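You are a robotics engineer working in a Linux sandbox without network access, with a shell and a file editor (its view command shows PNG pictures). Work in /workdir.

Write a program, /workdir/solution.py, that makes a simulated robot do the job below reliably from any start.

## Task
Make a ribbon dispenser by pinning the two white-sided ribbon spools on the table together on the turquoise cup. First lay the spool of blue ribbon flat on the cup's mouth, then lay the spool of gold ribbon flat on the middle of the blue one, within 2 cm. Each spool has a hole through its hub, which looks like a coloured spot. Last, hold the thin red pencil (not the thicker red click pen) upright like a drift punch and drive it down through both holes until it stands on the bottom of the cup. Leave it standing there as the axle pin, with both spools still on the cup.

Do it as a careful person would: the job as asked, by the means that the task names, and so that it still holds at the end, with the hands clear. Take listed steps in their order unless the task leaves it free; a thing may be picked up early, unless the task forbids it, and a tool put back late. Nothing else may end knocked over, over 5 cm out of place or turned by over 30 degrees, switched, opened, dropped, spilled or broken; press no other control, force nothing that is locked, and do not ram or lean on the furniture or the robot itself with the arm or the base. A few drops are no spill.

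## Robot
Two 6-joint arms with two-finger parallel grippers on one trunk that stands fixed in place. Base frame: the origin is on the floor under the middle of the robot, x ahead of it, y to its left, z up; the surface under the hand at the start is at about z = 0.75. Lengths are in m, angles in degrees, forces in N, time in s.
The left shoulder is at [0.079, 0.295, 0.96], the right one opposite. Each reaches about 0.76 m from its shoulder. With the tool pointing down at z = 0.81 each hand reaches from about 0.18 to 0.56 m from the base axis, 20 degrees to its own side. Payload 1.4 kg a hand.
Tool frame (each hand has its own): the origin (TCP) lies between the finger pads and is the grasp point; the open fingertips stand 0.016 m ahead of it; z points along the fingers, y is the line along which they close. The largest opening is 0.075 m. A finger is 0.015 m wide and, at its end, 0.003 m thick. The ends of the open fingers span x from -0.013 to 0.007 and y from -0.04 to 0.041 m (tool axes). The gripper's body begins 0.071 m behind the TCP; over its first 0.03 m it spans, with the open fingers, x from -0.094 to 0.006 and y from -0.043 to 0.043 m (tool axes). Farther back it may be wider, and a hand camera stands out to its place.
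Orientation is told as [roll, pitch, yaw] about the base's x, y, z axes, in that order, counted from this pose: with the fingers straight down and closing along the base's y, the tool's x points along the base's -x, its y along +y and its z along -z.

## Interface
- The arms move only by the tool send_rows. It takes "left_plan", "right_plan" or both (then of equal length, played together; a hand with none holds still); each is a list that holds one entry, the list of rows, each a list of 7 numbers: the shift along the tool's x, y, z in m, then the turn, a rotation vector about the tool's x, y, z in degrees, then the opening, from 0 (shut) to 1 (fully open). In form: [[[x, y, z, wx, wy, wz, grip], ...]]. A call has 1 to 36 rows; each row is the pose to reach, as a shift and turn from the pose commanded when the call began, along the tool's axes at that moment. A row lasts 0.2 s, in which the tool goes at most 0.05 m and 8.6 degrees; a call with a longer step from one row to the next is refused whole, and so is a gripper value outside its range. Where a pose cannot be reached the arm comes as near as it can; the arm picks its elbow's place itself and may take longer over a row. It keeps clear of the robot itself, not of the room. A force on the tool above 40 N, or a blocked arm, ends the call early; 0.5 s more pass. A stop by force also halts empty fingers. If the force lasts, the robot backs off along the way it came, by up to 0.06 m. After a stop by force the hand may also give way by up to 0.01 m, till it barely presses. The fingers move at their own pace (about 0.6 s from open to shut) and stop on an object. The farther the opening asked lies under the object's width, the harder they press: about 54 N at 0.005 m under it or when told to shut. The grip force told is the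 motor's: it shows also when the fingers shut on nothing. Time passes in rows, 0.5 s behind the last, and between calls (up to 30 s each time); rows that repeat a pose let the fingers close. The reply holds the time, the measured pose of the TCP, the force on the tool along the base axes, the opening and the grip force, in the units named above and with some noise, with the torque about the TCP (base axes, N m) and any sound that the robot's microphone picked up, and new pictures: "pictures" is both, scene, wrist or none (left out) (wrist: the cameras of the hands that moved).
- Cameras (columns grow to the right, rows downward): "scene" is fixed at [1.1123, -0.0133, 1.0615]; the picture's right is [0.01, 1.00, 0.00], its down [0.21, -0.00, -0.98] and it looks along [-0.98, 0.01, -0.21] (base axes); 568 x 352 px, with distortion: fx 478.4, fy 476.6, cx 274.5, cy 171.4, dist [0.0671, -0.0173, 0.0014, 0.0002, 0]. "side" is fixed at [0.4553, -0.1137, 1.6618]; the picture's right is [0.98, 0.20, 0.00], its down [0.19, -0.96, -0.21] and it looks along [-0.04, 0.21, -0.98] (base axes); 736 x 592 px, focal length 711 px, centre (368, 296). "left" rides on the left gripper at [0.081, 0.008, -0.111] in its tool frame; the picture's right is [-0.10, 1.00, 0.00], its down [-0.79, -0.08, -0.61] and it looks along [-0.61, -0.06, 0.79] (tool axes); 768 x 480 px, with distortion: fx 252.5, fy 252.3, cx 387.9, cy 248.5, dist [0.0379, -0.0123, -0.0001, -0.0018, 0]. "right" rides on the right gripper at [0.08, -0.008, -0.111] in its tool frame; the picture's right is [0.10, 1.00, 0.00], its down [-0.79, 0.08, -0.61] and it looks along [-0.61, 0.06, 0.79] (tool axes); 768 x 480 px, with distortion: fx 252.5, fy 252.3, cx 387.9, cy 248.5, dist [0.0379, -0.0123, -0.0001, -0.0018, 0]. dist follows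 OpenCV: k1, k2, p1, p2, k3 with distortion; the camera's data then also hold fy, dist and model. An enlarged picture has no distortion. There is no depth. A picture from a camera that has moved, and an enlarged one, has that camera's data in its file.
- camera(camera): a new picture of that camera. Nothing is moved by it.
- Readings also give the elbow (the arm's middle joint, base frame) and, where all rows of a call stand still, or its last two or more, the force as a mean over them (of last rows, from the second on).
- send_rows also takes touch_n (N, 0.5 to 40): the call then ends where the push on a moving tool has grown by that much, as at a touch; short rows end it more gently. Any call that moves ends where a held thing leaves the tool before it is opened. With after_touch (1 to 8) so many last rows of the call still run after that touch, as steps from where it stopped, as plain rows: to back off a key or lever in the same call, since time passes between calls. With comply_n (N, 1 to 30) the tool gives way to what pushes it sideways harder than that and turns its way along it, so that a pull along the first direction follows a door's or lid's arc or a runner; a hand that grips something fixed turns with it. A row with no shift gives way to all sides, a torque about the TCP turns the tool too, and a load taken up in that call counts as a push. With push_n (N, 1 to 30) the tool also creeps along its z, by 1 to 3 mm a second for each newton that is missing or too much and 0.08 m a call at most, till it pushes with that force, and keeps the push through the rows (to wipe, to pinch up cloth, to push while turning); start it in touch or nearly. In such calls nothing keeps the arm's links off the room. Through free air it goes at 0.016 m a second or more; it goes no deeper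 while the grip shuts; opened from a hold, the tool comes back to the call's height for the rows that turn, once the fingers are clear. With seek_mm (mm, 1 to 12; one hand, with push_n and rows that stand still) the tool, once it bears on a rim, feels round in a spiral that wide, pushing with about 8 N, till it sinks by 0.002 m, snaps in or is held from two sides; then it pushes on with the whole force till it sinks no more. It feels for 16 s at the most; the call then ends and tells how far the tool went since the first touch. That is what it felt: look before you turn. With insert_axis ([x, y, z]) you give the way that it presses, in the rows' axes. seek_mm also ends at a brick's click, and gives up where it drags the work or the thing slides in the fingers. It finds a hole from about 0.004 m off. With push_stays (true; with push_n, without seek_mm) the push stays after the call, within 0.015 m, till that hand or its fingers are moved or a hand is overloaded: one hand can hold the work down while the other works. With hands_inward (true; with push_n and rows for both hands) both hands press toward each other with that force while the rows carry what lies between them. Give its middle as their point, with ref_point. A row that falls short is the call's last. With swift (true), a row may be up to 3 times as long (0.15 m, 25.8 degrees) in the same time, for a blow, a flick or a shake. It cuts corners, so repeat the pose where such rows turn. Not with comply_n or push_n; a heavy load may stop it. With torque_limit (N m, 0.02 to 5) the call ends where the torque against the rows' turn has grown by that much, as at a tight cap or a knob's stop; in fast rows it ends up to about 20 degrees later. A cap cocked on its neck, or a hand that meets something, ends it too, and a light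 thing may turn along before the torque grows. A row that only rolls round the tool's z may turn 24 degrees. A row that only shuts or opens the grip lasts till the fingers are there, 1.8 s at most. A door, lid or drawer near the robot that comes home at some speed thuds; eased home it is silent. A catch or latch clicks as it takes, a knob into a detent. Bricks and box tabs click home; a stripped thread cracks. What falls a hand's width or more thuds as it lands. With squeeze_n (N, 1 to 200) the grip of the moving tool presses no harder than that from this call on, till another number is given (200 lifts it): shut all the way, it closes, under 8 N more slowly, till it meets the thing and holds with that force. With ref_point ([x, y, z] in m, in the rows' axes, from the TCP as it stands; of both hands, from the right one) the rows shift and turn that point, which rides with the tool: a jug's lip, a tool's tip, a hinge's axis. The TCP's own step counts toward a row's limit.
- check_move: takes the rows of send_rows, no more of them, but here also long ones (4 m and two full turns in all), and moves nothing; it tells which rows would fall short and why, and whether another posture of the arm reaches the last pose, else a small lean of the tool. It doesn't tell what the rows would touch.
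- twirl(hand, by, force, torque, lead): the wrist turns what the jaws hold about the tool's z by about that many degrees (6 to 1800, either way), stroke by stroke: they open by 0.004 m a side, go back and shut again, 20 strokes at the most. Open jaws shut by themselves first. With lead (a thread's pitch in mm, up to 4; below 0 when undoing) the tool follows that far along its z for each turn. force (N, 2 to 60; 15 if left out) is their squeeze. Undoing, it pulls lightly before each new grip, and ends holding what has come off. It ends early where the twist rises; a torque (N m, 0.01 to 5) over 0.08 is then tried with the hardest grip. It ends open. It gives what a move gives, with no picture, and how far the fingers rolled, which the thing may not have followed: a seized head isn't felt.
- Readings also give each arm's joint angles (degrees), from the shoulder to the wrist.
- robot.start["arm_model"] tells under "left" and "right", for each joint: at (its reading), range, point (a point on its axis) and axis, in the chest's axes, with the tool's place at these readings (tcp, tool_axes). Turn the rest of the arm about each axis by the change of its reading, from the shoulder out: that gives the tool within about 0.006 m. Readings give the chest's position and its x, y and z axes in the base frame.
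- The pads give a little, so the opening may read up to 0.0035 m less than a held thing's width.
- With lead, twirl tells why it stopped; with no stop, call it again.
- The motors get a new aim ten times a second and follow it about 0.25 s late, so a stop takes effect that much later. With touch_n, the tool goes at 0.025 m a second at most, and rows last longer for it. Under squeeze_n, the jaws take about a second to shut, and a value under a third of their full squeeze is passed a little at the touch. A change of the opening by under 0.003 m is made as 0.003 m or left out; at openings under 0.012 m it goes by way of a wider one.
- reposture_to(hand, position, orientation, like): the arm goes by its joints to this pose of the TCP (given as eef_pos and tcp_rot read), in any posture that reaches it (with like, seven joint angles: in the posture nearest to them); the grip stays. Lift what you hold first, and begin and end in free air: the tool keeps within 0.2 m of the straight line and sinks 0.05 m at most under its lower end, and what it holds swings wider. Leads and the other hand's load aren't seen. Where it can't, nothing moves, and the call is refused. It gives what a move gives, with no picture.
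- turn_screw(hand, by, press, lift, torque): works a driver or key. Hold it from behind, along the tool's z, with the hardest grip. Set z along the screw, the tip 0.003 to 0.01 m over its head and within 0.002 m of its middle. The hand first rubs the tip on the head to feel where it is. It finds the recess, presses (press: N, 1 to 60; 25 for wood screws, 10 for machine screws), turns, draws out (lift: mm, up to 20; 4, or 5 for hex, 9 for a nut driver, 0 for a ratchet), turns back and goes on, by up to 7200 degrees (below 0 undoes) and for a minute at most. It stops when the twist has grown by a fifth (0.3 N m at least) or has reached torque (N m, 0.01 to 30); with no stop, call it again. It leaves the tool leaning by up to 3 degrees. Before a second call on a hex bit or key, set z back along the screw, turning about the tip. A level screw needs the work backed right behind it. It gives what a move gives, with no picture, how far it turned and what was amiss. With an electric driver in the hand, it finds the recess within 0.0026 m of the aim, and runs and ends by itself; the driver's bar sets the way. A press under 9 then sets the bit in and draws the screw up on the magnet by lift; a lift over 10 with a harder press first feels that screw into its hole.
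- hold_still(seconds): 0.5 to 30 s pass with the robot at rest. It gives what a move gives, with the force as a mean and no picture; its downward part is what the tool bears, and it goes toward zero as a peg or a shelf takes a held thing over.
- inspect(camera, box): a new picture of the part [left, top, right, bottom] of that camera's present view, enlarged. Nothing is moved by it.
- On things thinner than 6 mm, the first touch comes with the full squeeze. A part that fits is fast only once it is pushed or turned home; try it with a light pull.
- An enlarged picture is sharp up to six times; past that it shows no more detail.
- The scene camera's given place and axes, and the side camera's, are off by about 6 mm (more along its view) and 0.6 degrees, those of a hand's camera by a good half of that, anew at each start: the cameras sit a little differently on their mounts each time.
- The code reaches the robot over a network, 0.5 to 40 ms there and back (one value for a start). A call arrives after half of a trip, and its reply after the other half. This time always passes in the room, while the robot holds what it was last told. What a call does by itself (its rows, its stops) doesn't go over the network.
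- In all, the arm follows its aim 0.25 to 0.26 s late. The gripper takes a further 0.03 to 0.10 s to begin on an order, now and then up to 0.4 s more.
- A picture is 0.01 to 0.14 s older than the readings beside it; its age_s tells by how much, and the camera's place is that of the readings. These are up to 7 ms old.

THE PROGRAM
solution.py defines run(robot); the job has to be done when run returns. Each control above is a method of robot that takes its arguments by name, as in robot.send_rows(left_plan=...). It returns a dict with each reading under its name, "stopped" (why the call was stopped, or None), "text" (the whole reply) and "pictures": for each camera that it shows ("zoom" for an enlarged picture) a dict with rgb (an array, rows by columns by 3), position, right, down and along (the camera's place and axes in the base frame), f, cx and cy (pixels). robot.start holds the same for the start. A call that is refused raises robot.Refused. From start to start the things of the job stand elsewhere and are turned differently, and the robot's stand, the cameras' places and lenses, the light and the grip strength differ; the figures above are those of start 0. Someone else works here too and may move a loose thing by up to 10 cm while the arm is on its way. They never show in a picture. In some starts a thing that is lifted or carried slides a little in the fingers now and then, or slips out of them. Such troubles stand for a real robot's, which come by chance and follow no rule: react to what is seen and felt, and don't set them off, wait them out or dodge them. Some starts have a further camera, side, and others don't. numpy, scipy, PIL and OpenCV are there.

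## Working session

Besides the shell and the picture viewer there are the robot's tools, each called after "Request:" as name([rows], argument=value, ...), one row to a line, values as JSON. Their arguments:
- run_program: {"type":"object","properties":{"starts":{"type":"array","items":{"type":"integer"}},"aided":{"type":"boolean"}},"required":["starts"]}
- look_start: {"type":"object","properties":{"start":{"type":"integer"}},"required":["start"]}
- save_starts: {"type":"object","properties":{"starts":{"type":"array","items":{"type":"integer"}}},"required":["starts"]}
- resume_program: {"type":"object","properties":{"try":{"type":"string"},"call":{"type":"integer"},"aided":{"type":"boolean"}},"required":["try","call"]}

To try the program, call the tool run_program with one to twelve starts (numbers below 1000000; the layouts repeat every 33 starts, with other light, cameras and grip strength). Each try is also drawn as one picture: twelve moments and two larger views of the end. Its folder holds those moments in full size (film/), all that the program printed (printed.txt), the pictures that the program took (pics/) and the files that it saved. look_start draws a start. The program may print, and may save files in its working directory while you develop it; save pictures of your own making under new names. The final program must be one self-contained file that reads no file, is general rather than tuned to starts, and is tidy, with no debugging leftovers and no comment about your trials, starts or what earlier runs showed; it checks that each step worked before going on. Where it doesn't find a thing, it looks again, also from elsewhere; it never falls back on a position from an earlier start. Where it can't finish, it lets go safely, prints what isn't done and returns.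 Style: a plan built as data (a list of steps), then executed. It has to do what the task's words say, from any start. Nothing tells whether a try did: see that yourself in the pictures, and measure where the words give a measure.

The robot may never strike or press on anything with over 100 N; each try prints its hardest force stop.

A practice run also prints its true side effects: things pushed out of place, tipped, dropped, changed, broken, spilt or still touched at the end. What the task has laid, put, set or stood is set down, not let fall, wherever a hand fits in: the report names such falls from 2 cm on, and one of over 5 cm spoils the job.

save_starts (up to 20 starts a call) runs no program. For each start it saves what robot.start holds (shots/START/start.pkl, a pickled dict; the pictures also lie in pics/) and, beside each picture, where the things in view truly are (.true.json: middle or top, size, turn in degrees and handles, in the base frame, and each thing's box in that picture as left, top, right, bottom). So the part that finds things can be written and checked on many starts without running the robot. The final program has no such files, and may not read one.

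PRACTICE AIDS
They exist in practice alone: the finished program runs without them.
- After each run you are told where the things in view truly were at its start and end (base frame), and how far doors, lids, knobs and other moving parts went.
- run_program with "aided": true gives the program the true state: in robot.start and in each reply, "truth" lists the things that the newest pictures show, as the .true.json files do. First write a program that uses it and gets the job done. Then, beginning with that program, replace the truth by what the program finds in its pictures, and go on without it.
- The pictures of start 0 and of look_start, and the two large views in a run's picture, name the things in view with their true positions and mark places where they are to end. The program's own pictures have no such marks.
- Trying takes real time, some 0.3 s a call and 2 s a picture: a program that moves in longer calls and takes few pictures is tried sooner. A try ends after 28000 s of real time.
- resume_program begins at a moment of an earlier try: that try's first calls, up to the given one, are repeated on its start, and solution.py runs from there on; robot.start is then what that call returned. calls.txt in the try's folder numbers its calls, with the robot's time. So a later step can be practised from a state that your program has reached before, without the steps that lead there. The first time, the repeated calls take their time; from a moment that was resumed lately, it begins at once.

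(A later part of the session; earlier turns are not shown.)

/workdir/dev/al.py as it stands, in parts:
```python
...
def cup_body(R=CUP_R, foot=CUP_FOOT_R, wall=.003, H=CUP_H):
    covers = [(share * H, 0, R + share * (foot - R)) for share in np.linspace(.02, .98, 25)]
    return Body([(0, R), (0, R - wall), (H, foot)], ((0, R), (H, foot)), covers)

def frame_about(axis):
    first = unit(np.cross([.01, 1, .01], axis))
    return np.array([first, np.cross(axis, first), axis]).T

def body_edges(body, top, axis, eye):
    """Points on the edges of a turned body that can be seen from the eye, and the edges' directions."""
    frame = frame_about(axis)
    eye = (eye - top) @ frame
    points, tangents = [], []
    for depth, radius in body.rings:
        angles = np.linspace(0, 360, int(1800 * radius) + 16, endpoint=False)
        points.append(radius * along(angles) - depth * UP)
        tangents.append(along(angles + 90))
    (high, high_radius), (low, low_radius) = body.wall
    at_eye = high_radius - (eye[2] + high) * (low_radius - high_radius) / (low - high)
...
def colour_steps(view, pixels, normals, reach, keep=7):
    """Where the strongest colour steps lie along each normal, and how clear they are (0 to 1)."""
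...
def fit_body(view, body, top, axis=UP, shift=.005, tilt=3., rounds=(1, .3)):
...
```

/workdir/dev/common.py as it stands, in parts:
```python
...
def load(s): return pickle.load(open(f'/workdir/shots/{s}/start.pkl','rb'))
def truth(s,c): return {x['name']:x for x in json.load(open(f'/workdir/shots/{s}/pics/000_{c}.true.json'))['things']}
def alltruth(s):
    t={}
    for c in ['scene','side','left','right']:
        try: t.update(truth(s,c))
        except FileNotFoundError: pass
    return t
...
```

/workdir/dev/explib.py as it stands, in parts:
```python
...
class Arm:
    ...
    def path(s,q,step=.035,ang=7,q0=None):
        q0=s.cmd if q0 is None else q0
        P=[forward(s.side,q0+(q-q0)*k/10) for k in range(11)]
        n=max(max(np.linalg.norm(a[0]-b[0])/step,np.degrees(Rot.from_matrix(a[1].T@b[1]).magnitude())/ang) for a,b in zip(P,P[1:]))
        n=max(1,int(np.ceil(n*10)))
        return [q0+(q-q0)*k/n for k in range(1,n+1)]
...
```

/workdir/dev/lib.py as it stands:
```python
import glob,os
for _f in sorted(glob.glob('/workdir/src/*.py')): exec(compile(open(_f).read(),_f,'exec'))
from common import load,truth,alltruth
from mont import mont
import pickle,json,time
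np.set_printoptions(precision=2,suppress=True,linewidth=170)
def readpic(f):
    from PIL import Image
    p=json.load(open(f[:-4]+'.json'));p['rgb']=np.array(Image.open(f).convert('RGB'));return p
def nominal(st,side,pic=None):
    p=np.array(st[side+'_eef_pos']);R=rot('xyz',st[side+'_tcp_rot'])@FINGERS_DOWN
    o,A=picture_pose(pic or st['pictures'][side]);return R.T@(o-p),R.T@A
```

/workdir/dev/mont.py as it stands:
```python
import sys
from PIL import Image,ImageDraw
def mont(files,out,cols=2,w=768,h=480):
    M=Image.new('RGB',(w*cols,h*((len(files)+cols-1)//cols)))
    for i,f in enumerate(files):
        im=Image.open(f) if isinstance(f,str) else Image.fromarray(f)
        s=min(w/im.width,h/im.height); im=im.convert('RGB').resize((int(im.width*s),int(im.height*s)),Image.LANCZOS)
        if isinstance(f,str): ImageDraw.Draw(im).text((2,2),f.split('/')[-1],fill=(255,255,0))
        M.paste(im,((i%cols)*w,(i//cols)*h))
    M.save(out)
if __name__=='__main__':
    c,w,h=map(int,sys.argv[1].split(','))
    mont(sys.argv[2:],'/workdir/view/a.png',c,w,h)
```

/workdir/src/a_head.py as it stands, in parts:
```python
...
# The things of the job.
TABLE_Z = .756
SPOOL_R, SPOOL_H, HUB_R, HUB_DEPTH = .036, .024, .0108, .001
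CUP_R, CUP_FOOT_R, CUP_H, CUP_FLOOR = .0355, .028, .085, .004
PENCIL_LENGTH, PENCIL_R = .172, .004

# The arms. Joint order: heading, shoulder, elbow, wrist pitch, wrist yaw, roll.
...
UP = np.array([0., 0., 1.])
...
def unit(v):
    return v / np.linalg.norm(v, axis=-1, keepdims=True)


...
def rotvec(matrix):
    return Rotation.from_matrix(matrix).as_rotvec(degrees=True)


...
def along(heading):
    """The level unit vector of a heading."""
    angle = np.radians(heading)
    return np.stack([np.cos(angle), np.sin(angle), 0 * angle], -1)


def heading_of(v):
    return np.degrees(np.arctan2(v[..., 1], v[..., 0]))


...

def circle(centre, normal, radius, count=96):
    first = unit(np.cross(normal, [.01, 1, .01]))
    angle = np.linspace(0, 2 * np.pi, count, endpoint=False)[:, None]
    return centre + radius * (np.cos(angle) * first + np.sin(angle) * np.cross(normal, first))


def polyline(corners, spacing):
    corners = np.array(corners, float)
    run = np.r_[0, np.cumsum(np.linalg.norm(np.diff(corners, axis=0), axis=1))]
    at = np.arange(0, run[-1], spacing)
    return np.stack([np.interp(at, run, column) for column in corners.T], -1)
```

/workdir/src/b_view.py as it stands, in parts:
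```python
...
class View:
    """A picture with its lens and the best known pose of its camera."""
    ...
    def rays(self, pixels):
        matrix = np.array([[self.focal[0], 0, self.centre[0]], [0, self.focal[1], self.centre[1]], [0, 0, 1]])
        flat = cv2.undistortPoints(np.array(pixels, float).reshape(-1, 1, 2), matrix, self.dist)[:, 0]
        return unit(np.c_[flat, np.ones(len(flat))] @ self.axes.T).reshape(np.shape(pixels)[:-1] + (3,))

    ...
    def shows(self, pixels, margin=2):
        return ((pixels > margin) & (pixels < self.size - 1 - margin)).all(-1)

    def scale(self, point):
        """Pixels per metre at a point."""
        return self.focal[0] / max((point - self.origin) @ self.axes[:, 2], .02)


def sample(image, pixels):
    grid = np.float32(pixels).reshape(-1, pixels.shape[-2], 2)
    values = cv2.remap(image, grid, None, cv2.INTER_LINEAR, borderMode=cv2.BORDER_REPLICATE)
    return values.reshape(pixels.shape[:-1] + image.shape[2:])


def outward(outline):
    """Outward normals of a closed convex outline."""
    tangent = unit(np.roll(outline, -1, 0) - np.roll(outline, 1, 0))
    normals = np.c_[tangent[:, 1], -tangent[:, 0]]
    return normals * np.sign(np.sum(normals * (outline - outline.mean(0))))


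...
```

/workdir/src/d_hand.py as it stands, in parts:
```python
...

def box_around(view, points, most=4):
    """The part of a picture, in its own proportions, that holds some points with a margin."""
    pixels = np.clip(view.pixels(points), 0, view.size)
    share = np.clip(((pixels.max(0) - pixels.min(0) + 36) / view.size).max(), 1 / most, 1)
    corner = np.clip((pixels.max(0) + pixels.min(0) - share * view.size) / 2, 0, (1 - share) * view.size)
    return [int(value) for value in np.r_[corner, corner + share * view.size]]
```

View /workdir/view/a.png

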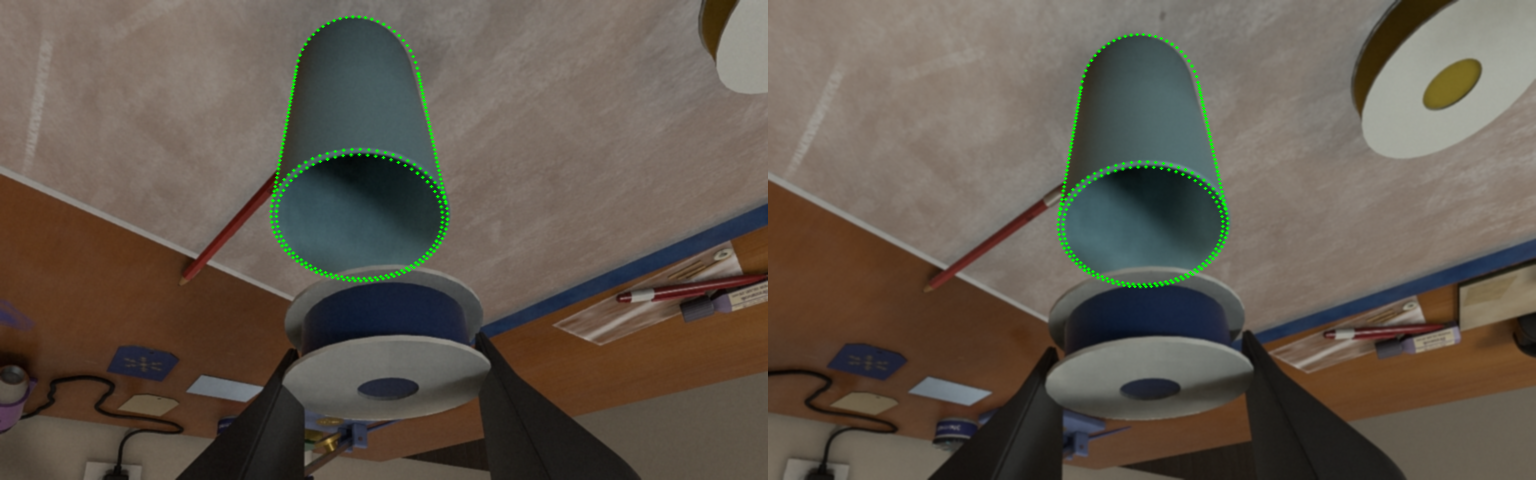

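```bash
cd /workdir
cat dev/common.py; python - <<'E'
import sys; sys.path.insert(0,'/workdir/dev')
from lib import *
exec(open('/workdir/dev/al.py').read())
V=[]
for r,c in [('009_start17',[.45,0,.841]),('009_start0',[.488,.023,.841])]:
    LOG=pickle.load(open(f'runs/{r}/log.pkl','rb'))
    V+=[(View(pic,cam),np.array(c)) for tag,pic,cam,_ in LOG if tag.endswith('over')]
def q(**kw):
    f=[fit_body(v,cup_body(**kw),c,shift=.006,tilt=1) for v,c in V];print(kw,[round(float(x[2]),2) for x in f],np.degrees(f[0][1][:2]),f[0][0]*1e3);return f
for foot in (.027,.0275,.028,.0285): q(R=.036,foot=foot,wall=.002)
for wall in (.0015,.0025,.003): f=q(R=.036,foot=.028,wall=wall)
for H in (.084,.086): f=q(R=.036,foot=.028,wall=.002,H=H)
L=pickle.load(open('runs/005_start2/log.pkl','rb'));print(type(L),len(L),type(L[0]),L[0].keys() if isinstance(L[0],dict) else [type(x) for x in L[0]])
print([t for t in truth(17,'scene') ][:1] if 0 else '')
E
head -c 900 shots/17/pics/000_right.true.json; cat dev/e2.py | head -40
```

```text
import json,pickle,numpy as np,cv2
from scipy.spatial.transform import Rotation as Rot
def load(s): return pickle.load(open(f'/workdir/shots/{s}/start.pkl','rb'))
def truth(s,c): return {x['name']:x for x in json.load(open(f'/workdir/shots/{s}/pics/000_{c}.true.json'))['things']}
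def alltruth(s):
    t={}
    for c in ['scene','side','left','right']:
        try: t.update(truth(s,c))
        except FileNotFoundError: pass
    return t
def KD(p):
    K=np.array([[p['f'],0,p['cx']],[0,p.get('fy',p['f']),p['cy']],[0,0,1.]]); return K,np.array(p.get('dist',[0,0,0,0,0]),float)
def proj(p,X,R=None,c=None):
    K,D=KD(p)
    if R is None: R=np.array([p['right'],p['down'],p['along']]); c=np.array(p['position'])
    Y=(np.atleast_2d(X)-c)@R.T
    return cv2.projectPoints(Y,np.zeros(3),np.zeros(3),K,D)[0][:,0]
{'R': 0.036, 'foot': 0.027, 'wall': 0.002} [0.62, 0.67, 0.63, 0.66] [ 0.68 -0.24] [447.29  -4.8  843.04]
{'R': 0.036, 'foot': 0.0275, 'wall': 0.002} [0.67, 0.71, 0.68, 0.7] [ 0.37 -0.14] [447.47  -4.99 842.87]
{'R': 0.036, 'foot': 0.028, 'wall': 0.002} [0.68, 0.72, 0.68, 0.71] [0.12 0.05] [447.77  -5.29 842.51]
{'R': 0.036, 'foot': 0.0285, 'wall': 0.002} [0.65, 0.7, 0.64, 0.68] [-0.17  0.26] [448.03  -5.59 842.19]
{'R': 0.036, 'foot': 0.028, 'wall': 0.0015} [0.66, 0.69, 0.66, 0.7] [0.08 0.05] [447.73  -5.27 842.57]
{'R': 0.036, 'foot': 0.028, 'wall': 0.0025} [0.64, 0.68, 0.65, 0.68] [0.03 0.07] [447.68  -5.26 842.52]
{'R': 0.036, 'foot': 0.028, 'wall': 0.003} [0.62, 0.65, 0.61, 0.64] [0.08 0.04] [447.74  -5.29 842.48]
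{'R': 0.036, 'foot': 0.028, 'wall': 0.002, 'H': 0.084} [0.67, 0.72, 0.67, 0.7] [ 0.29 -0.11] [447.64  -5.17 842.62]
{'R': 0.036, 'foot': 0.028, 'wall': 0.002, 'H': 0.086} [0.67, 0.71, 0.68, 0.7] [-0.08  0.22] [447.82  -5.34 842.53]
<class 'list'> 24 <class 'dict'> dict_keys(['tag', 'r', 'side', 'cmd', 'last'])

{"time_s": 0.0, "things": [{"name": "blue ribbon spool", "centre": [0.37, 0.11, 0.768], "size": [0.072, 0.072, 0.024], "yaw": -176.0, "tilt": 0, "foot_top_z": [0.756, 0.78], "box": [513, 155, 584, 215]}, {"name": "brush water cup", "centre": [0.45, 0.0, 0.799], "size": [0.072, 0.07, 0.085], "yaw": -90.0, "tilt": 0, "foot_top_z": [0.756, 0.841], "box": [429, 212, 489, 285]}, {"name": "gold ribbon spool", "centre": [0.545, 0.161, 0.768], "size": [0.072, 0.072, 0.024], "yaw": -114.0, "tilt": 0, "foot_top_z": [0.756, 0.78], "box": [506, 261, 556, 300]}, {"name": "pencil", "centre": [0.451, -0.12, 0.76], "size": [0.172, 0.008, 0.008], "yaw": -90.0, "tilt": 9, "foot_top_z": [0.755, 0.764], "box": [326, 221, 426, 232]}, {"name": "water cup", "top": [0.45, 0.0, 0.76], "size": [0.038, 0.038], "yaw": -90.0}, {"name": "purple tasselled tag", "centre": [0.41, 0.305, 0.832], "size": [0.047, 0.044, 0.def run(robot):
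    T={t['name']:t for t in robot.start['truth']}
    rng=np.random.default_rng(1)
    arms={k:Arm(robot,k) for k in ['left','right']}
    park=lambda a:(a.go([.33,.36 if a.side=="left" else -.36,1.02],leaning(0,20)),print("park",a.cmd-a.q()))
    for a in arms.values(): park(a)
    C=[np.array(T[n]['centre']) for n in ['blue ribbon spool','gold ribbon spool','brush water cup']]
    mid=np.mean(C,0)
    for a in arms.values():
        n=0
        while n<12:
            p=np.r_[mid[:2]+rng.uniform(-.1,.1,2),rng.uniform(.93,1.03)]
            d=p-ARM_BASE[a.side];az=np.degrees(np.arctan2(d[1],d[0]))+rng.uniform(-70,70);R=leaning(az,rng.uniform(0,45))
            q=inverse(a.side,p,R)
            if not((q>JOINT_LOW+[5,5,22,5,8,8])&(q<JOINT_HIGH-8)).all(): continue
            cam=p+R@[.081,0,-.111];vis=0
            for c in C:
                y=R.T@(c-cam);al=y@[-.61,0,.79];u=y[1]/al;v=y@[-.79,0,-.61]/al
                vis+= al>0 and abs(u)<1.2 and -.8<v<-.15
            if vis<3 and not (vis==2 and rng.random()<.02): continue
            n+=1
            a.go(p,R,hold=1);print(a.side,'go   q',q,'lag',a.cmd-a.q(),'err',a.err(p,R))
            if n%2:
                for i in range(4):
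                    a.backlash(q);print('      backl e',q-a.q(),'err',a.err(p,R))
            else:
                for amp in [1.0,1.0]:
                    a.dither(q,amp*np.array([.5,1,-1,.8,.6,.7]));print('      dith',amp,'e',q-a.q(),'err',a.err(p,R))
            r=robot.camera(camera=a.side);rec('pic',r,side=a.side,cmd=a.cmd,last=a.last)
        park(a)
    dump()
```

```bash
cd /workdir; cp src/b_view.py dev/old_view.py; python - <<'E'
s=open('src/a_head.py').read()
s=s.replace("""SPOOL_R, SPOOL_H, HUB_R, HUB_DEPTH = .036, .024, .0108, .001
CUP_R, CUP_FOOT_R, CUP_H, CUP_FLOOR = .0355, .028, .085, .004
PENCIL_LENGTH, PENCIL_R = .172, .004
""","""SPOOL_R, SPOOL_H, HUB_R, FLANGE = .036, .024, .0108, .0015
RIBBON_R = {'blue': .030, 'gold': .035}
CUP_R, CUP_FOOT_R, CUP_WALL, CUP_H, CUP_FLOOR = .036, .028, .002, .085, .004
PENCIL_LENGTH, PENCIL_R, PENCIL_CAP, PENCIL_PAINT = .172, .004, .023, .133
""")
i=s.index('def circle(');j=s.index('def polyline')
s=s[:i]+'''def frame_about(axis):
    first = unit(np.cross([.01, 1, .01], axis))
    return np.array([first, np.cross(axis, first), axis]).T


def ring(centre, radius, count=24):
    return centre + radius * along(np.linspace(0, 360, count, endpoint=False))


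def angle_between(a, b):
    return np.degrees(np.arctan2(np.linalg.norm(np.cross(a, b)), a @ b))


'''+s[j:]
open('src/a_head.py','w').write(s)
s=open('src/b_view.py').read()
s=s[:s.index('def outward')]
s+='''def colour_steps(view, pixels, normals, reach, clear):
    """Where the strongest colour steps lie along each normal, and how clear they are, from 0 to 1."""
    places = np.arange(-reach - 2, reach + 2.01, .5)
    lines = pixels[:, None] + places[:, None] * normals[:, None]
    aside = normals[:, None, ::-1] * [1.5, -1.5]
    profile = np.mean([sample(view.lab, lines + shift) for shift in (-aside, 0, aside)], 0)
    step = np.linalg.norm(profile[:, 4:] - profile[:, :-4], axis=2) * view.shows(lines[:, 2:-2])
    before, middle, after = step[:, :-2], step[:, 1:-1], step[:, 2:]
    peaks = middle * (middle >= after) * (middle > before)
    places = places[3:-3] + .25 * np.clip((before - after) / np.minimum(before - 2 * middle + after, -1e-6), -1, 1)
    best = np.argsort(-peaks, axis=1)[:, :7]
    peaks = np.take_along_axis(peaks, best, 1)
    return np.take_along_axis(places, best, 1).T, (peaks ** 2 / (peaks ** 2 + clear ** 2)).T


def align(view, points, tangents, pivot, motions, clear=3.5):
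    """The small rigid motion that lays a shape's edges onto the colour steps of a picture.

    Each row of `motions` is a likely shift and turn about the pivot; their best mix is bred from random ones.
    Returns the shift, the rotation, and how well each visible edge point agrees.
    """
    inside = view.shows(view.pixels(points))
    if inside.mean() < .4:
        return np.zeros(3), np.eye(3), np.zeros(1)
    points, tangents = points[inside], tangents[inside]
    pixels = view.pixels(points)
    normals = unit(view.pixels(points + 1e-4 * tangents) - pixels + 1e-9)[:, ::-1] * [1, -1]
    nudged = points + .01 * (motions[:, None, :3] + np.cross(np.radians(motions[:, None, 3:]), points - pivot))
    rates = 100 * np.sum((view.pixels(nudged) - pixels) * normals, 2)
    reach = np.clip(np.ceil(2.2 * np.linalg.norm(rates, axis=0).max()), 4, 90)
    places, clearness = np.float32(colour_steps(view, pixels, normals, reach, clear))

    def agreement(mixes, width):
        miss = (np.float32(mixes @ rates)[:, None] - places) / np.float32(width)
        return (clearness / (1 + miss * miss)).max(1)

    random = np.random.default_rng(0)
    mixes = random.normal(size=(400, len(motions)))
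    for _ in range(14):
        spread = np.std(mixes @ rates, axis=0).mean()
        score = agreement(mixes, max(.7, .2 * spread)).mean(1) - .002 * (mixes ** 2).sum(1)
        best = mixes[np.argsort(-score)[:30]]
        if spread < .12:
            break
        parents = best[random.integers([[15], [30], [30]], size=(3, 190))]
        mixes = np.r_[best[:10], parents[0] + .6 * (parents[1] - parents[2])]
    mix = best[:5].mean(0)
    motion = mix @ motions
    return (motion[:3], Rotation.from_rotvec(motion[3:], degrees=True).as_matrix(),
            agreement(mix[None], max(1, .0003 * view.scale(pivot)))[0])


def find_mount(picture, mount):
    """How clearly the open fingers show, and the hand camera's pose in the tool frame according to them."""
    outlines = [[(.004, .0375, .016), (-.004, .0375, .016), (-.0075, .0375, .0135), (-.0153, .0375, .005),
                 (-.0192, .0375, .0006), (-.0283, .0375, -.0145), (-.034, .0375, -.0235)],
                [(.006, .0401, .014), (.006, .0444, -.0105), (.006, .0455, -.0135), (.006, .059, -.046)]]
    edges = [polyline(outline, .001) * [1, side, 1] for side in (-1, 1) for outline in outlines]
    points, tangents = np.concatenate(edges), np.concatenate([unit(np.gradient(edge, axis=0)) for edge in edges])
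    view = View(picture, mount)
    for share in (1, .4):
        motions = share * np.diag([.003, .003, .003, .35, .35, .35])
        shift, turn, agreeing = align(view, points, tangents, view.origin, motions, clear=10)
        view.origin, view.axes = view.origin - turn.T @ shift, turn.T @ view.axes
    return min(half.mean() for half in np.array_split(agreeing, 2)), (view.origin, view.axes)


def box_around(view, points, most=4):
    """The part of a picture, in its own proportions, that holds some points with a margin."""
    pixels = np.clip(view.pixels(points), 0, view.size)
    share = np.clip(((pixels.max(0) - pixels.min(0) + 36) / view.size).max(), 1 / most, 1)
    corner = np.clip((pixels.max(0) + pixels.min(0) - share * view.size) / 2, 0, (1 - share) * view.size)
    return [int(value) for value in np.r_[corner, corner + share * view.size]]


'''
open('src/b_view.py','w').write(s)
s=open('src/d_hand.py').read()
open('src/d_hand.py','w').write(s[:s.index('def box_around')])
E
cat > dev/t6.py <<'E'
import sys; sys.path.insert(0,'dev')
from lib import *
old=dict(globals());exec(open('dev/old_view.py').read(),old)
def tcp(m): return m[1].T@(np.array([0,0,0.])-m[0])*1e3
for s in range(20):
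    st=load(s)
    for side in('left','right'):
        n=nominal(st,side);q0,m0=old['find_mount'](st['pictures'][side],n);t=time.time();q1,m1=find_mount(st['pictures'][side],n)
        print(s,side[0],round(q0,2),round(float(q1),2),(tcp(m1)-tcp(m0)).round(1),rotvec(m0[1].T@m1[1]).round(1),end=' | ' if side=='left' else '\n')
for r in (2,8):
    L=pickle.load(open(f'runs/005_start{r}/log.pkl','rb'));st=load(r)
    for side in('left','right'):
        n=nominal(st,side)
        for f,name in((old['find_mount'],'old'),(find_mount,'new')):
            R=[f(e['r']['pictures'][side],n) for e in L if e['side']==side];g=[x for x in R if x[0]>.5]
            print(r,side,name,np.array([x[0] for x in R]),np.std([tcp(x[1]) for x in g],0),np.std([rotvec(n[1].T@x[1][1]) for x in g],0))
E
python dev/t6.py
```

```text
0 l 0.7 0.73 [ 0.  -0.1  0.1] [-0.   0.1 -0. ] | 0 r 0.96 0.88 [-0.1 -0.1  0.1] [-0.  -0.2  0.1]
1 l 0.73 0.76 [-0.1  0.  -0.1] [ 0.  -0.1  0.1] | 1 r 1.0 0.91 [-0.3  0.   0. ] [-0.  -0.7  0.3]
2 l 0.76 0.8 [ 0.  0. -0.] [-0.1  0.1 -0.1] | 2 r 1.0 0.86 [ 0.1  0.  -0. ] [-0.   0.2 -0.1]
3 l 0.8 0.73 [0.2 0.  0. ] [-0.   0.4 -0.2] | 3 r 1.0 0.92 [-0.  0.  0.] [ 0. -0.  0.]
4 l 0.74 0.76 [ 0.1 -0.   0. ] [ 0.1  0.3 -0.1] | 4 r 1.0 0.9 [-0.1  0.   0. ] [ 0.  -0.2  0.1]
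5 l 0.8 0.82 [0.1 0.  0.1] [ 0.1  0.2 -0.1] | 5 r 0.98 0.86 [-0.1 -0.   0. ] [ 0.  -0.3  0.1]
6 l 0.79 0.9 [ 0.1 -0.1  0.1] [-0.   0.3 -0.1] | 6 r 1.0 0.81 [ 0.   0.  -0.1] [ 0.  0. -0.]
7 l 0.83 0.81 [-0.  -0.   0.1] [-0. -0.  0.] | 7 r 0.99 0.89 [ 0.  0. -0.] [-0.   0.1 -0. ]
8 l 0.79 0.81 [ 0.2 -0.   0. ] [ 0.1  0.4 -0.1] | 8 r 0.99 0.9 [-0. -0.  0.] [-0.1 -0.1  0. ]
9 l 0.63 0.65 [-0. -0.  0.] [-0. -0.  0.] | 9 r 0.85 0.87 [-0.1  0.  -0. ] [-0.  -0.2  0.1]
10 l 0.7 0.82 [ 0. -0.  0.] [-0.   0.1 -0. ] | 10 r 0.99 0.84 [ 0. -0. -0.] [-0.   0.1 -0. ]
11 l 0.74 0.76 [ 0. -0.  0.] [0.2 0.1 0. ] | 11 r 0.96 0.85 [-0. -0.  0.] [ 0.  -0.1  0. ]
12 l 0.71 0.75 [ 0.2 -0.   0. ] [-0.   0.4 -0.2] | 12 r 1.0 0.88 [-0.2  0.  -0. ] [ 0.  -0.4  0.2]
13 l 0.82 0.85 [0.2 0.  0.1] [ 0.   0.6 -0.2] | 13 r 0.99 0.91 [-0.3  0.1 -0. ] [ 0.  -0.6  0.3]
14 l 0.63 0.75 [-0.  -0.1  0.1] [-0.  0.  0.] | 14 r 0.91 0.88 [-0.  0. -0.] [ 0.  -0.1  0. ]
15 l 0.7 0.65 [ 0.2 -0.1  0.1] [ 0.1  0.5 -0.1] | 15 r 0.93 0.84 [-0.  -0.   0.1] [ 0.  -0.1  0. ]
16 l 0.73 0.74 [ 0.1  0.  -0. ] [ 0.1  0.1 -0.1] | 16 r 0.96 0.88 [-0.2  0.   0. ] [-0.  -0.4  0.2]
17 l 0.56 0.7 [-0.  -0.1  0.1] [-0. -0.  0.] | 17 r 0.96 0.78 [ 0.   0.  -0.1] [-0.   0.1 -0. ]
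18 l 0.72 0.86 [ 0. -0.  0.] [0.1 0.1 0. ] | 18 r 0.99 0.88 [-0.1 -0.   0.1] [-0.  -0.4  0.2]
19 l 0.89 0.83 [-0. -0. -0.] [-0.  -0.1  0. ] | 19 r 1.0 0.87 [-0.1  0.  -0.1] [ 0.  -0.2  0.1]
2 left old [0.84 0.88 0.7  0.87 0.83 0.96 0.84 0.88 0.93 0.63 0.33 0.61] [0.06 0.08 0.1 ] [0.12 0.2  0.05]
2 left new [0.84 0.85 0.75 0.83 0.84 0.88 0.87 0.83 0.8  0.75 0.71 0.73] [0.06 0.09 0.12] [0.05 0.13 0.04]
2 right old [0.62 0.87 0.96 0.88 0.94 0.73 0.98 0.93 0.96 0.7  0.93 0.84] [0.05 0.09 0.15] [0.05 0.16 0.05]
2 right new [0.61 0.68 0.86 0.82 0.86 0.73 0.86 0.84 0.87 0.53 0.87 0.64] [0.05 0.09 0.15] [0.05 0.1  0.06]
8 left old [0.22 0.27 0.85 0.66 0.   0.32 0.35 0.32 0.46 0.95 0.24 0.6 ] [0.03 0.09 0.07] [0.07 0.09 0.03]
8 left new [0.47 0.74 0.75 0.77 0.28 0.69 0.55 0.68 0.64 0.82 0.42 0.71] [0.05 0.12 0.19] [0.09 0.11 0.06]
8 right old [0.76 0.8  0.82 0.99 0.83 0.72 0.99 0.79 0.9  0.88 0.89 0.65] [0.05 0.06 0.07] [0.08 0.12 0.07]
8 right new [0.73 0.8  0.78 0.88 0.73 0.7  0.88 0.81 0.82 0.85 0.84 0.74] [0.04 0.06 0.08] [0.07 0.08 0.06]
```

```bash
cd /workdir; cat > src/c_find.py <<'E'
# ---------------------------------------------------------------- finding things

# `at` is the middle of the top, or the pencil's eraser end; `axis` points up, or toward the pencil's tip.
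Thing = namedtuple('Thing', 'at axis quality', defaults=[1.])
# A turned body: edge rings and wall ends as (depth, radius), and flat rings that block the view as (depth, in, out).
Body = namedtuple('Body', 'rings wall covers')


def spool_body(ribbon):
    low = SPOOL_H - FLANGE
    rings = [(0, SPOOL_R), (FLANGE, SPOOL_R), (low, ribbon), (low, SPOOL_R), (SPOOL_H, SPOOL_R),
             (0, HUB_R), (FLANGE, HUB_R)]
    covers = [(0, HUB_R, SPOOL_R), (FLANGE, HUB_R, SPOOL_R), (low, 0, SPOOL_R)]
    covers += [(depth, 0, ribbon) for depth in np.linspace(2 * FLANGE, low - FLANGE, 8)]
    return Body(rings, [(FLANGE, ribbon), (low, ribbon)], covers)


def cup_body(spools=0):
    covers = [(share * CUP_H, 0, CUP_R + share * (CUP_FOOT_R - CUP_R)) for share in np.linspace(.02, .98, 25)]
    covers += [(-height, 0, SPOOL_R) for height in np.arange(.001, spools * SPOOL_H, .004)]
    wall = [(0, CUP_R), (CUP_H, CUP_FOOT_R)]
    return Body(wall + [(0, CUP_R - CUP_WALL)], wall, covers)


BODIES = {'blue': spool_body(RIBBON_R['blue']), 'gold': spool_body(RIBBON_R['gold']), 'cup': cup_body()}


def body_edges(body, top, axis, eye):
    """Points on those edges of a body that can be seen from the eye, and the edges' directions there."""
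    frame = frame_about(axis)
    eye = (eye - top) @ frame
    points, tangents = [], []
    for depth, radius in body.rings:
        angles = np.linspace(0, 360, int(1800 * radius) + 16, endpoint=False)
        points.append(radius * along(angles) - depth * UP)
        tangents.append(along(angles + 90))
    (high, high_radius), (low, low_radius) = body.wall
    grazing = (high_radius - (eye[2] + high) * (low_radius - high_radius) / (low - high)) / np.hypot(*eye[:2])
    for sense in (-1, 1) if grazing < 1 else ():
        out = along(heading_of(eye) + sense * np.degrees(np.arccos(grazing)))
        side = np.linspace(high_radius * out - high * UP, low_radius * out - low * UP, int(600 * (low - high)))
        points.append(side)
        tangents.append(unit(np.gradient(side, axis=0)))
    points, tangents = np.concatenate(points), np.concatenate(tangents)
    depth, inner, outer = np.array(body.covers).T
    share = (-depth - points[:, 2:]) / (eye[2] - points[:, 2:] + 1e-9)
    crossing = np.linalg.norm(points[:, None, :2] + share[..., None] * (eye - points)[:, None, :2], axis=2)
    seen = ~((share > 1e-4) & (share < 1) & (crossing > inner) & (crossing < outer - 5e-5)).any(1)
    return top + points[seen] @ frame.T, tangents[seen] @ frame.T


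def fit_body(view, body, guess, aside=.005, deep=.005, tilt=2.):
    """Refine a spool's or cup's pose; the guess may be off by so much across and along the line of sight."""
    top, axis = guess.at, guess.axis
    for share in (1, .3):
        motions = np.zeros((5, 6))
        motions[:3, :3] = (frame_about(unit(top - view.origin)) * [aside, aside, deep]).T
        motions[3:, 3:] = frame_about(axis).T[:2] * tilt
        shift, turn, agreeing = align(view, *body_edges(body, top, axis, view.origin), top, share * motions)
        top, axis = top + shift, turn @ axis
    return Thing(top, axis, agreeing.mean())


def hub_spots(view):
    """Blue or gold ovals in white surroundings, as (colour, middle pixel, outline pixels)."""
    spots, colour, darkest = [], view.rgb + 4, view.rgb.min(2)
    for level in (20, 30, 42, 55, 70, 90, 110, 135, 160, 190):
        for contour in cv2.findContours(np.uint8(darkest < level), cv2.RETR_LIST, cv2.CHAIN_APPROX_NONE)[0]:
            moments = cv2.moments(contour) if 10 < len(contour) < 500 else {'m00': 0}
            area = moments['m00']
            if area < 10:
                continue
            middle = np.array([moments['m10'], moments['m01']]) / area
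            sizes, axes = np.linalg.eigh([[moments['mu20'], moments['mu11']], [moments['mu11'], moments['mu02']]])
            radii = 2 * np.sqrt(np.maximum(sizes, 0) / area)
            if area < .96 * np.pi * radii.prod() or radii[0] < .15 * radii[1]:
                continue
            oval = (ring(0, 1)[:, :2] * (radii + .5)) @ axes.T
            core = np.median(sample(colour, middle + .5 * oval), 0)
            face = sample(colour, middle + np.concatenate([size * oval for size in (1.6, 2, 2.4)]))
            white = np.median(face, 0)
            shade = np.log(face / white)
            even = np.mean((np.ptp(shade, axis=1) < .15) & (np.abs(shade.mean(1)) < .4))
            if even < .6 or white.min() < 45 or np.ptp(np.log(white)) > .45:
                continue
            red, green, blue = np.log(core / white)
            is_blue = blue - red > .25 and red < -.45 and green - red < .75 * (blue - red)
            is_gold = green - blue > .4 and red - green < .3 and red > -1.1
            if is_blue or is_gold:
                off_middle = abs(np.log(2 * level / (core.min() + white.min())))
                spots.append((off_middle, 'blue' if is_blue else 'gold', middle, middle + oval))
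    spots = [spot[1:] for spot in sorted(spots, key=lambda spot: spot[0])]
    return [spot for i, spot in enumerate(spots) if all(np.linalg.norm(spot[1] - s[1]) > 4 for s in spots[:i])]


def find_spools(view):
    found = {}
    for name, middle, outline in hub_spots(view):
        ray = view.rays(middle)
        distance = HUB_R / np.arccos(view.rays(outline) @ ray).max()
        if distance < .8:
            spool = fit_body(view, BODIES[name], Thing(view.origin + distance * ray, UP), .0015, .06 * distance, 3)
            if spool.quality > max(.42, found[name].quality if name in found else 0) and within_work(spool.at):
                found[name] = spool
    return found


def within_work(point):
    return np.all((point > WORK_LOW - .03) & (point < WORK_HIGH + .03))


def table_grid(spacing, height=TABLE_Z):
    xs, ys = (np.arange(low, high, spacing) for low, high in zip(WORK_LOW[:2], WORK_HIGH[:2]))
    return np.stack(np.broadcast_arrays(xs[:, None], ys, height), -1)


def mat_colour(view):
    """The colour of the pale mat that the things stand on."""
    pixels = view.pixels(table_grid(.01).reshape(-1, 3))
    colours = sample(view.rgb, pixels[view.shows(pixels)]) + 4 if view.shows(pixels).any() else np.full((1, 3), 128.)
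    palest = colours[colours.min(1) >= np.quantile(colours.min(1), .8)]
    return np.median(palest, 0)


def find_cup(view):
    """The cup, with or without spools on it, from where its shape best covers turquoise."""
    red, green, blue = np.moveaxis(np.log((view.rgb + 4) / mat_colour(view)), -1, 0)
    turquoise = np.float32((green - red > .1) & (blue - red > .04) & (blue - green < .2) & (green > -1.3))
    spots = table_grid(.008).reshape(-1, 3)
    pixels = view.pixels(spots + CUP_H / 2 * UP)
    spots = spots[view.shows(pixels) & (sample(turquoise, pixels) > .5)]
    if not len(spots):
        return {}

    def covering(levels, margin):
        points = [ring(share * CUP_H * UP, CUP_FOOT_R + share * (CUP_R - CUP_FOOT_R) + margin, 12) for share in levels]
        return sample(turquoise, view.pixels(spots[:, None] + np.concatenate(points))).mean(1)

    score = covering([.1, .4, .7, .95], -.004) - .5 * covering([-.15, .5, 1.15], .025)
    found = {}
    for _ in range(2):
        best = score.argmax()
        if score[best] < .35:
            break
        cup = fit_body(view, BODIES['cup'], Thing(spots[best] + CUP_H * UP, UP), .005, .012, 2.5)
        if cup.quality > (found['cup'].quality if found else .42):
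            found['cup'] = cup
        score[np.linalg.norm(spots - spots[best], axis=1) < .06] = 0
    return found


def red_stripes(view, plane):
    """Thin straight red stripes on a plane, given as a grid of points 1 mm apart: (end, end, width) of each."""
    pixels = view.pixels(plane)
    red, green, blue = np.moveaxis(np.log(sample(view.rgb, pixels) + 8), -1, 0)
    redness = np.float32(np.maximum(red - green - np.abs(green - blue), 0) * view.shows(pixels))
    ridge = cv2.morphologyEx(redness, cv2.MORPH_TOPHAT, np.ones((21, 21), np.uint8))
    strong = (ridge > .16) & (ridge > .4 * cv2.dilate(ridge, np.ones((13, 13), np.uint8)))
    count, labels, stats, _ = cv2.connectedComponentsWithStats(cv2.dilate(np.uint8(strong), np.ones((3, 3), np.uint8)))
    stripes = []
    for label in np.flatnonzero(stats[:, cv2.CC_STAT_AREA] > 150)[1:]:
        points = plane[(labels == label) & strong]
        line = cv2.fitLine(np.float32(points * 1000), cv2.DIST_HUBER, 0, .01, .01)[:, 0]
        direction, middle = np.float64(line[:3]), line[3:] / 1000.
        run = (points - middle) @ direction
        low, high = np.quantile(run, [.005, .995])
        stray = np.linalg.norm(points - middle - run[:, None] * direction, axis=1)
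        if high - low > .03 and np.quantile(stray, .9) < .007:
            stripes.append((middle + low * direction, middle + high * direction, 1e-6 * len(points) / (high - low)))
    return stripes


def find_pencil(view):
    """The lying pencil: a thin red shaft of the right length, with a grey ferrule at one end and wood at the other."""
    for first, second, width in red_stripes(view, table_grid(.001, TABLE_Z + PENCIL_R)):
        length, axis, middle = np.linalg.norm(second - first), unit(second - first), (first + second) / 2
        slant = np.linalg.norm(np.cross(unit(middle - view.origin), axis)) / abs(unit(middle - view.origin)[2])
        if abs(length / PENCIL_PAINT - 1) > .12 or width > (.008 + 1.2 / view.scale(middle)) * slant:
            continue
        beyond = np.linspace(.003, .008, 6)[:, None] * axis
        ends = np.log(np.median(sample(view.rgb, view.pixels(np.array([first - beyond, second + beyond]))), 1) + 8)
        warmer = (ends[1, 0] - ends[1, 2]) - (ends[0, 0] - ends[0, 2])
        if abs(warmer) > .15:
            axis = axis * np.sign(warmer)
            return {'pencil': Thing(middle - (PENCIL_PAINT / 2 + PENCIL_CAP) * axis, axis)}
    return {}


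def find_things(view):
    return {**find_spools(view), **find_cup(view), **find_pencil(view)}


E
python - <<'E'
s=open('src/a_head.py').read()
s=s.replace("TABLE_Z = .756\n","TABLE_Z = .756\nWORK_LOW, WORK_HIGH = np.array([.2, -.45, TABLE_Z]), np.array([.8, .5, .92])\n")
open('src/a_head.py','w').write(s)
E
cat > dev/data.py <<'E'
NAMES={'blue':'blue ribbon spool','gold':'gold ribbon spool','cup':'brush water cup','pencil':'pencil'}
def true_things(T):
    o={}
    for k,n in NAMES.items():
        if n in T:
            c=np.array(T[n]['centre'],float)
            o[k]=c+{'cup':.0425*UP,'pencil':-.086*along(T[n]['yaw'])}.get(k,.012*UP)
    return o
def wide_pictures():
    for s in range(20):
        st=load(s)
        for side in('left','right'): yield f's{s}{side[0]}',st['pictures'][side],true_things(alltruth(s))
    for r in (2,8):
        for i,e in enumerate(pickle.load(open(f'runs/005_start{r}/log.pkl','rb'))): yield f'r{r}_{i}',e['r']['pictures'][e['side']],true_things(alltruth(r))
E
cat > dev/t7.py <<'E'
import sys; sys.path.insert(0,'dev')
from lib import *
exec(open('dev/data.py').read())
t=time.time();n=0
for tag,pic,T in wide_pictures():
    v=View(pic);F=find_things(v);n+=1
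    print(tag.ljust(6),' '.join((f"{k[0]}:{np.linalg.norm(F[k].at-T[k])*1e3:3.0f}/{F[k].quality:.2f}" if k in F else k[0]+':  -     ') for k in NAMES),end='\n' if n%2==0 else ' | ')
print((time.time()-t)/n)
E
python dev/t7.py
```

```text
s0l    b:  8/0.78 g: 17/0.82 c: 13/0.58 p: 13/1.00 | s0r    b:  1/0.85 g:  -      c:  -      p:  -     
s1l    b:  7/0.83 g: 19/0.79 c:  -      p: 18/1.00 | s1r    b: 20/0.76 g:  -      c:  -      p: 19/1.00
s2l    b: 15/0.84 g: 26/0.86 c:  -      p: 28/1.00 | s2r    b: 16/0.85 g: 29/0.60 c:  -      p: 12/1.00
s3l    b:  6/0.79 g: 45/0.71 c:  -      p: 11/1.00 | s3r    b: 12/0.83 g:  -      c:  -      p: 11/1.00
s4l    b: 10/0.84 g: 12/0.84 c:  -      p: 32/1.00 | s4r    b: 21/0.64 g:  -      c:  -      p:  8/1.00
s5l    b: 21/0.88 g: 31/0.78 c:  -      p: 37/1.00 | s5r    b:  7/0.79 g: 29/0.48 c:  -      p:  5/1.00
s6l    b: 10/0.90 g: 17/0.87 c: 11/0.74 p:  -      | s6r    b:  8/0.80 g:  -      c:  -      p:  2/1.00
s7l    b:  8/0.83 g: 19/0.85 c:  -      p: 17/1.00 | s7r    b: 14/0.86 g: 24/0.74 c:  -      p: 12/1.00
s8l    b: 18/0.76 g: 29/0.77 c: 14/0.63 p:288/1.00 | s8r    b: 26/0.84 g:  -      c:  -      p: 30/1.00
s9l    b:  4/0.83 g: 10/0.83 c:  6/0.74 p:  -      | s9r    b:  6/0.82 g:  -      c:  -      p:  -     
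s10l   b: 10/0.85 g: 26/0.86 c:  -      p: 19/1.00 | s10r   b: 24/0.84 g:  -      c:  -      p: 24/1.00
s11l   b: 21/0.85 g: 41/0.87 c:  -      p:258/1.00 | s11r   b: 19/0.80 g:  -      c:  9/0.50 p: 11/1.00
s12l   b:  7/0.87 g: 21/0.85 c:  -      p: 23/1.00 | s12r   b: 23/0.82 g:  -      c:  -      p: 20/1.00
s13l   b: 20/0.83 g:  -      c: 41/0.83 p: 37/1.00 | s13r   b: 28/0.80 g:  -      c: 30/0.51 p: 27/1.00
s14l   b: 11/0.86 g: 19/0.85 c:  -      p: 22/1.00 | s14r   b: 29/0.80 g:  -      c: 35/0.85 p:  -     
s15l   b: 15/0.78 g: 37/0.78 c:  -      p: 21/1.00 | s15r   b:  8/0.77 g: 34/0.46 c:  -      p:  7/1.00
s16l   b: 34/0.81 g:  -      c: 37/0.81 p:  -      | s16r   b: 35/0.81 g:  -      c:  -      p: 34/1.00
s17l   b:  6/0.84 g:  8/0.85 c:  8/0.78 p: 18/1.00 | s17r   b: 15/0.81 g: 33/0.71 c:  -      p:  -     
s18l   b: 22/0.81 g: 31/0.82 c:  -      p:  -      | s18r   b: 15/0.75 g:  -      c: 18/0.83 p:  -     
s19l   b: 22/0.84 g:  -      c: 15/0.82 p:  -      | s19r   b: 29/0.85 g:  -      c:  -      p: 32/1.00
r2_0   b:  7/0.84 g: 17/0.80 c:  8/0.78 p:  -      | r2_1   b:  9/0.77 g: 22/0.81 c: 27/0.43 p: 17/1.00
r2_2   b: 10/0.81 g: 23/0.78 c: 14/0.80 p:  -      | r2_3   b:  8/0.82 g: 21/0.77 c: 13/0.78 p:  -     
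r2_4   b:  8/0.79 g: 18/0.82 c:  -      p: 13/1.00 | r2_5   b:  5/0.78 g: 16/0.81 c:  -      p:  9/1.00
r2_6   b:  9/0.81 g: 21/0.81 c:  -      p: 19/1.00 | r2_7   b:  7/0.81 g: 15/0.78 c:  8/0.76 p:  -     
r2_8   b: 14/0.82 g:  -      c: 17/0.79 p:  -      | r2_9   b: 11/0.82 g: 23/0.79 c: 14/0.79 p:  -     
r2_10  b: 12/0.80 g:  -      c: 14/0.80 p:  -      | r2_11  b: 15/0.85 g: 27/0.85 c: 18/0.79 p:  -     
r2_12  b: 26/0.81 g: 31/0.67 c: 27/0.54 p:  -      | r2_13  b: 23/0.84 g: 26/0.77 c: 22/0.43 p:  -     
r2_14  b: 16/0.77 g: 23/0.81 c:  -      p:  -      | r2_15  b: 20/0.83 g: 27/0.82 c:  -      p:  -     
r2_16  b: 14/0.79 g: 16/0.81 c:  -      p: 20/1.00 | r2_17  b: 19/0.82 g: 25/0.54 c:  -      p:  -     
r2_18  b: 14/0.82 g: 13/0.80 c:  -      p: 19/1.00 | r2_19  b: 15/0.79 g: 15/0.80 c: 12/0.78 p: 21/1.00
r2_20  b: 18/0.83 g: 26/0.80 c:  -      p:  -      | r2_21  b: 29/0.85 g: 31/0.79 c:  -      p:  -     
r2_22  b: 16/0.78 g: 20/0.81 c:  -      p: 19/1.00 | r2_23  b: 25/0.82 g: 27/0.78 c: 21/0.77 p:  -     
r8_0   b: 15/0.74 g:  9/0.73 c: 12/0.77 p: 26/1.00 | r8_1   b: 12/0.74 g:  7/0.73 c: 13/0.70 p:  -     
r8_2   b: 11/0.68 g:  5/0.69 c: 14/0.72 p:  -      | r8_3   b: 14/0.73 g: 13/0.72 c: 14/0.73 p:  -     
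r8_4   b: 13/0.73 g:  9/0.71 c:  9/0.66 p:  -      | r8_5   b: 13/0.74 g: 10/0.70 c:  9/0.72 p: 23/1.00
r8_6   b: 15/0.81 g: 14/0.68 c:  9/0.71 p:  -      | r8_7   b: 15/0.70 g: 12/0.74 c: 13/0.75 p: 28/1.00
r8_8   b: 16/0.70 g: 14/0.72 c: 10/0.74 p: 30/1.00 | r8_9   b: 16/0.73 g: 17/0.79 c: 15/0.75 p:  -     
r8_10  b: 11/0.73 g:  4/0.69 c: 12/0.76 p:  -      | r8_11  b: 18/0.71 g: 16/0.73 c: 13/0.77 p: 27/1.00
r8_12  b: 20/0.77 g: 30/0.80 c:  -      p:225/1.00 | r8_13  b: 23/0.82 g: 28/0.81 c: 21/0.54 p:  -     
r8_14  b:  -      g: 22/0.74 c:  -      p:  -      | r8_15  b: 26/0.73 g: 36/0.83 c:  -      p: 28/1.00
r8_16  b:  -      g: 23/0.74 c:  -      p:  -      | r8_17  b: 25/0.77 g: 32/0.84 c: 22/0.46 p:  -     
r8_18  b: 21/0.74 g: 31/0.81 c: 22/0.44 p:  -      | r8_19  b:  -      g: 23/0.83 c:  -      p:  -     
r8_20  b: 19/0.72 g: 31/0.76 c:  -      p:  -      | r8_21  b:  -      g: 29/0.76 c:  -      p:  -     
r8_22  b:  -      g: 17/0.75 c:  -      p:  -      | r8_23  b:  -      g: 26/0.76 c:  -      p:  -     
0.34751399809663946
```

```bash
cd /workdir; cat > dev/t8.py <<'E'
import sys; sys.path.insert(0,'dev')
from lib import *
exec(open('dev/data.py').read())
want=sys.argv[1:];P={t:(p,T) for t,p,T in wide_pictures()};ims=[]
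for tag in want:
    pic,T=P[tag];v=View(pic);im=pic['rgb'].copy()
    red, green, blue = np.moveaxis(np.log((v.rgb + 4) / mat_colour(v)), -1, 0)
    m=(green - red > .1) & (blue - red > .04) & (blue - green < .2) & (green > -1.3)
    cv2.drawContours(im,cv2.findContours(np.uint8(m),cv2.RETR_LIST,cv2.CHAIN_APPROX_NONE)[0],-1,(0,255,0),1)
    for a,b,w in red_stripes(v,table_grid(.001,.76)):
        cv2.line(im,*[tuple(np.int32(v.pixels(x))+6) for x in (a,b)],(255,255,0),1);print(tag,a*1e3,b*1e3,round(np.linalg.norm(a-b)*1e3),round(w*1e3,1),round(v.scale(a)))
    cv2.putText(im,tag,(5,20),0,.7,(255,255,0),2);ims.append(im[:380]);print(tag,mat_colour(v))
mont(ims,'view/a.png',2,768,380)
E
python dev/t8.py s2r s8l r2_14 r2_20 r8_12 r8_21 r8_3 r2_5
```

```text
s2r [ 439.64 -175.86  760.01] [448.   -46.92 759.97] 129 7.3 662
s2r [ 709.84 -135.61  759.99] [726.44  18.84 760.  ] 155 4.0 460
s2r [767.28 356.67 760.  ] [779.28 457.27 760.  ] 101 1.4 409
s2r [222.69 209.86 198.54]
s8l [ 308.39 -210.28  760.  ] [296.32  10.57 760.  ] 221 1.3 771
s8l [ 518.49 -227.13  759.98] [ 512.26 -180.31  760.02] 47 10.9 553
s8l [778.49 -58.35 760.02] [757.28  85.94 759.96] 146 4.1 419
s8l [205.87 189.89 177.73]
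r2_14 [ 440.49 -146.94  759.98] [443.78 -40.94 760.03] 106 6.5 1301
r2_14 [ 691.58 -139.8   760.  ] [709.92  50.69 760.  ] 191 3.5 659
r2_14 [739.44 348.19 760.  ] [751.84 452.66 760.  ] 105 2.4 378
r2_14 [798.21 449.18 759.97] [797.97 499.01 760.02] 50 4.4 331
r2_14 [184.14 174.11 165.68]
r2_20 [ 448.13 -155.95  760.  ] [450.61 -40.02 760.  ] 116 6.0 1150
r2_20 [ 714.69 -148.87  760.  ] [727.09   6.06 760.  ] 155 2.8 633
r2_20 [730.38  40.79 760.  ] [736.14 109.16 760.01] 69 2.4 493
r2_20 [737.95 136.47 759.99] [742.62 173.59 760.01] 37 2.5 444
r2_20 [757.61 360.01 760.03] [765.2  454.65 759.97] 95 2.4 359
r2_20 [774.61  79.94 760.08] [804.54 125.41 759.9 ] 54 10.7 449
r2_20 [212.96 202.68 193.98]
r8_12 [ 491.67 -130.07  759.99] [489.68 -79.04 760.02] 51 6.5 1347
r8_12 [510.7  319.75 760.02] [520.07 357.98 759.98] 39 1.3 450
r8_12 [ 741.84 -186.11  759.99] [729.09 -62.78 760.01] 124 1.5 1005
r8_12 [225.21 220.97 209.73]
r8_21 [774.24  19.95 759.91] [801.09  75.44 760.09] 62 10.0 771
r8_21 [221.71 217.01 208.56]
r8_3 [ 507.16 -233.06  760.  ] [500.13 -81.02 760.  ] 152 8.5 461
r8_3 [ 752.92 -450.07  760.02] [ 747.81 -400.16  759.98] 50 5.6 323
r8_3 [763.56 127.44 760.  ] [757.03 193.52 760.  ] 66 1.5 779
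r8_3 [ 794.7  -163.19  759.99] [764.77 111.37 760.03] 276 3.3 448
r8_3 [200.74 181.8  168.13]
r2_5 [ 460.62 -180.93  760.  ] [455.8  -49.93 760.  ] 131 7.7 794
r2_5 [ 731.82 -142.76  760.  ] [725.14  53.1  760.  ] 196 5.4 458
r2_5 [716.53 341.02 760.  ] [713.88 426.95 760.  ] 86 2.4 506
r2_5 [722.76 140.   759.99] [723.4  175.28 760.01] 35 4.2 485
r2_5 [209.54 188.03 172.34]
```

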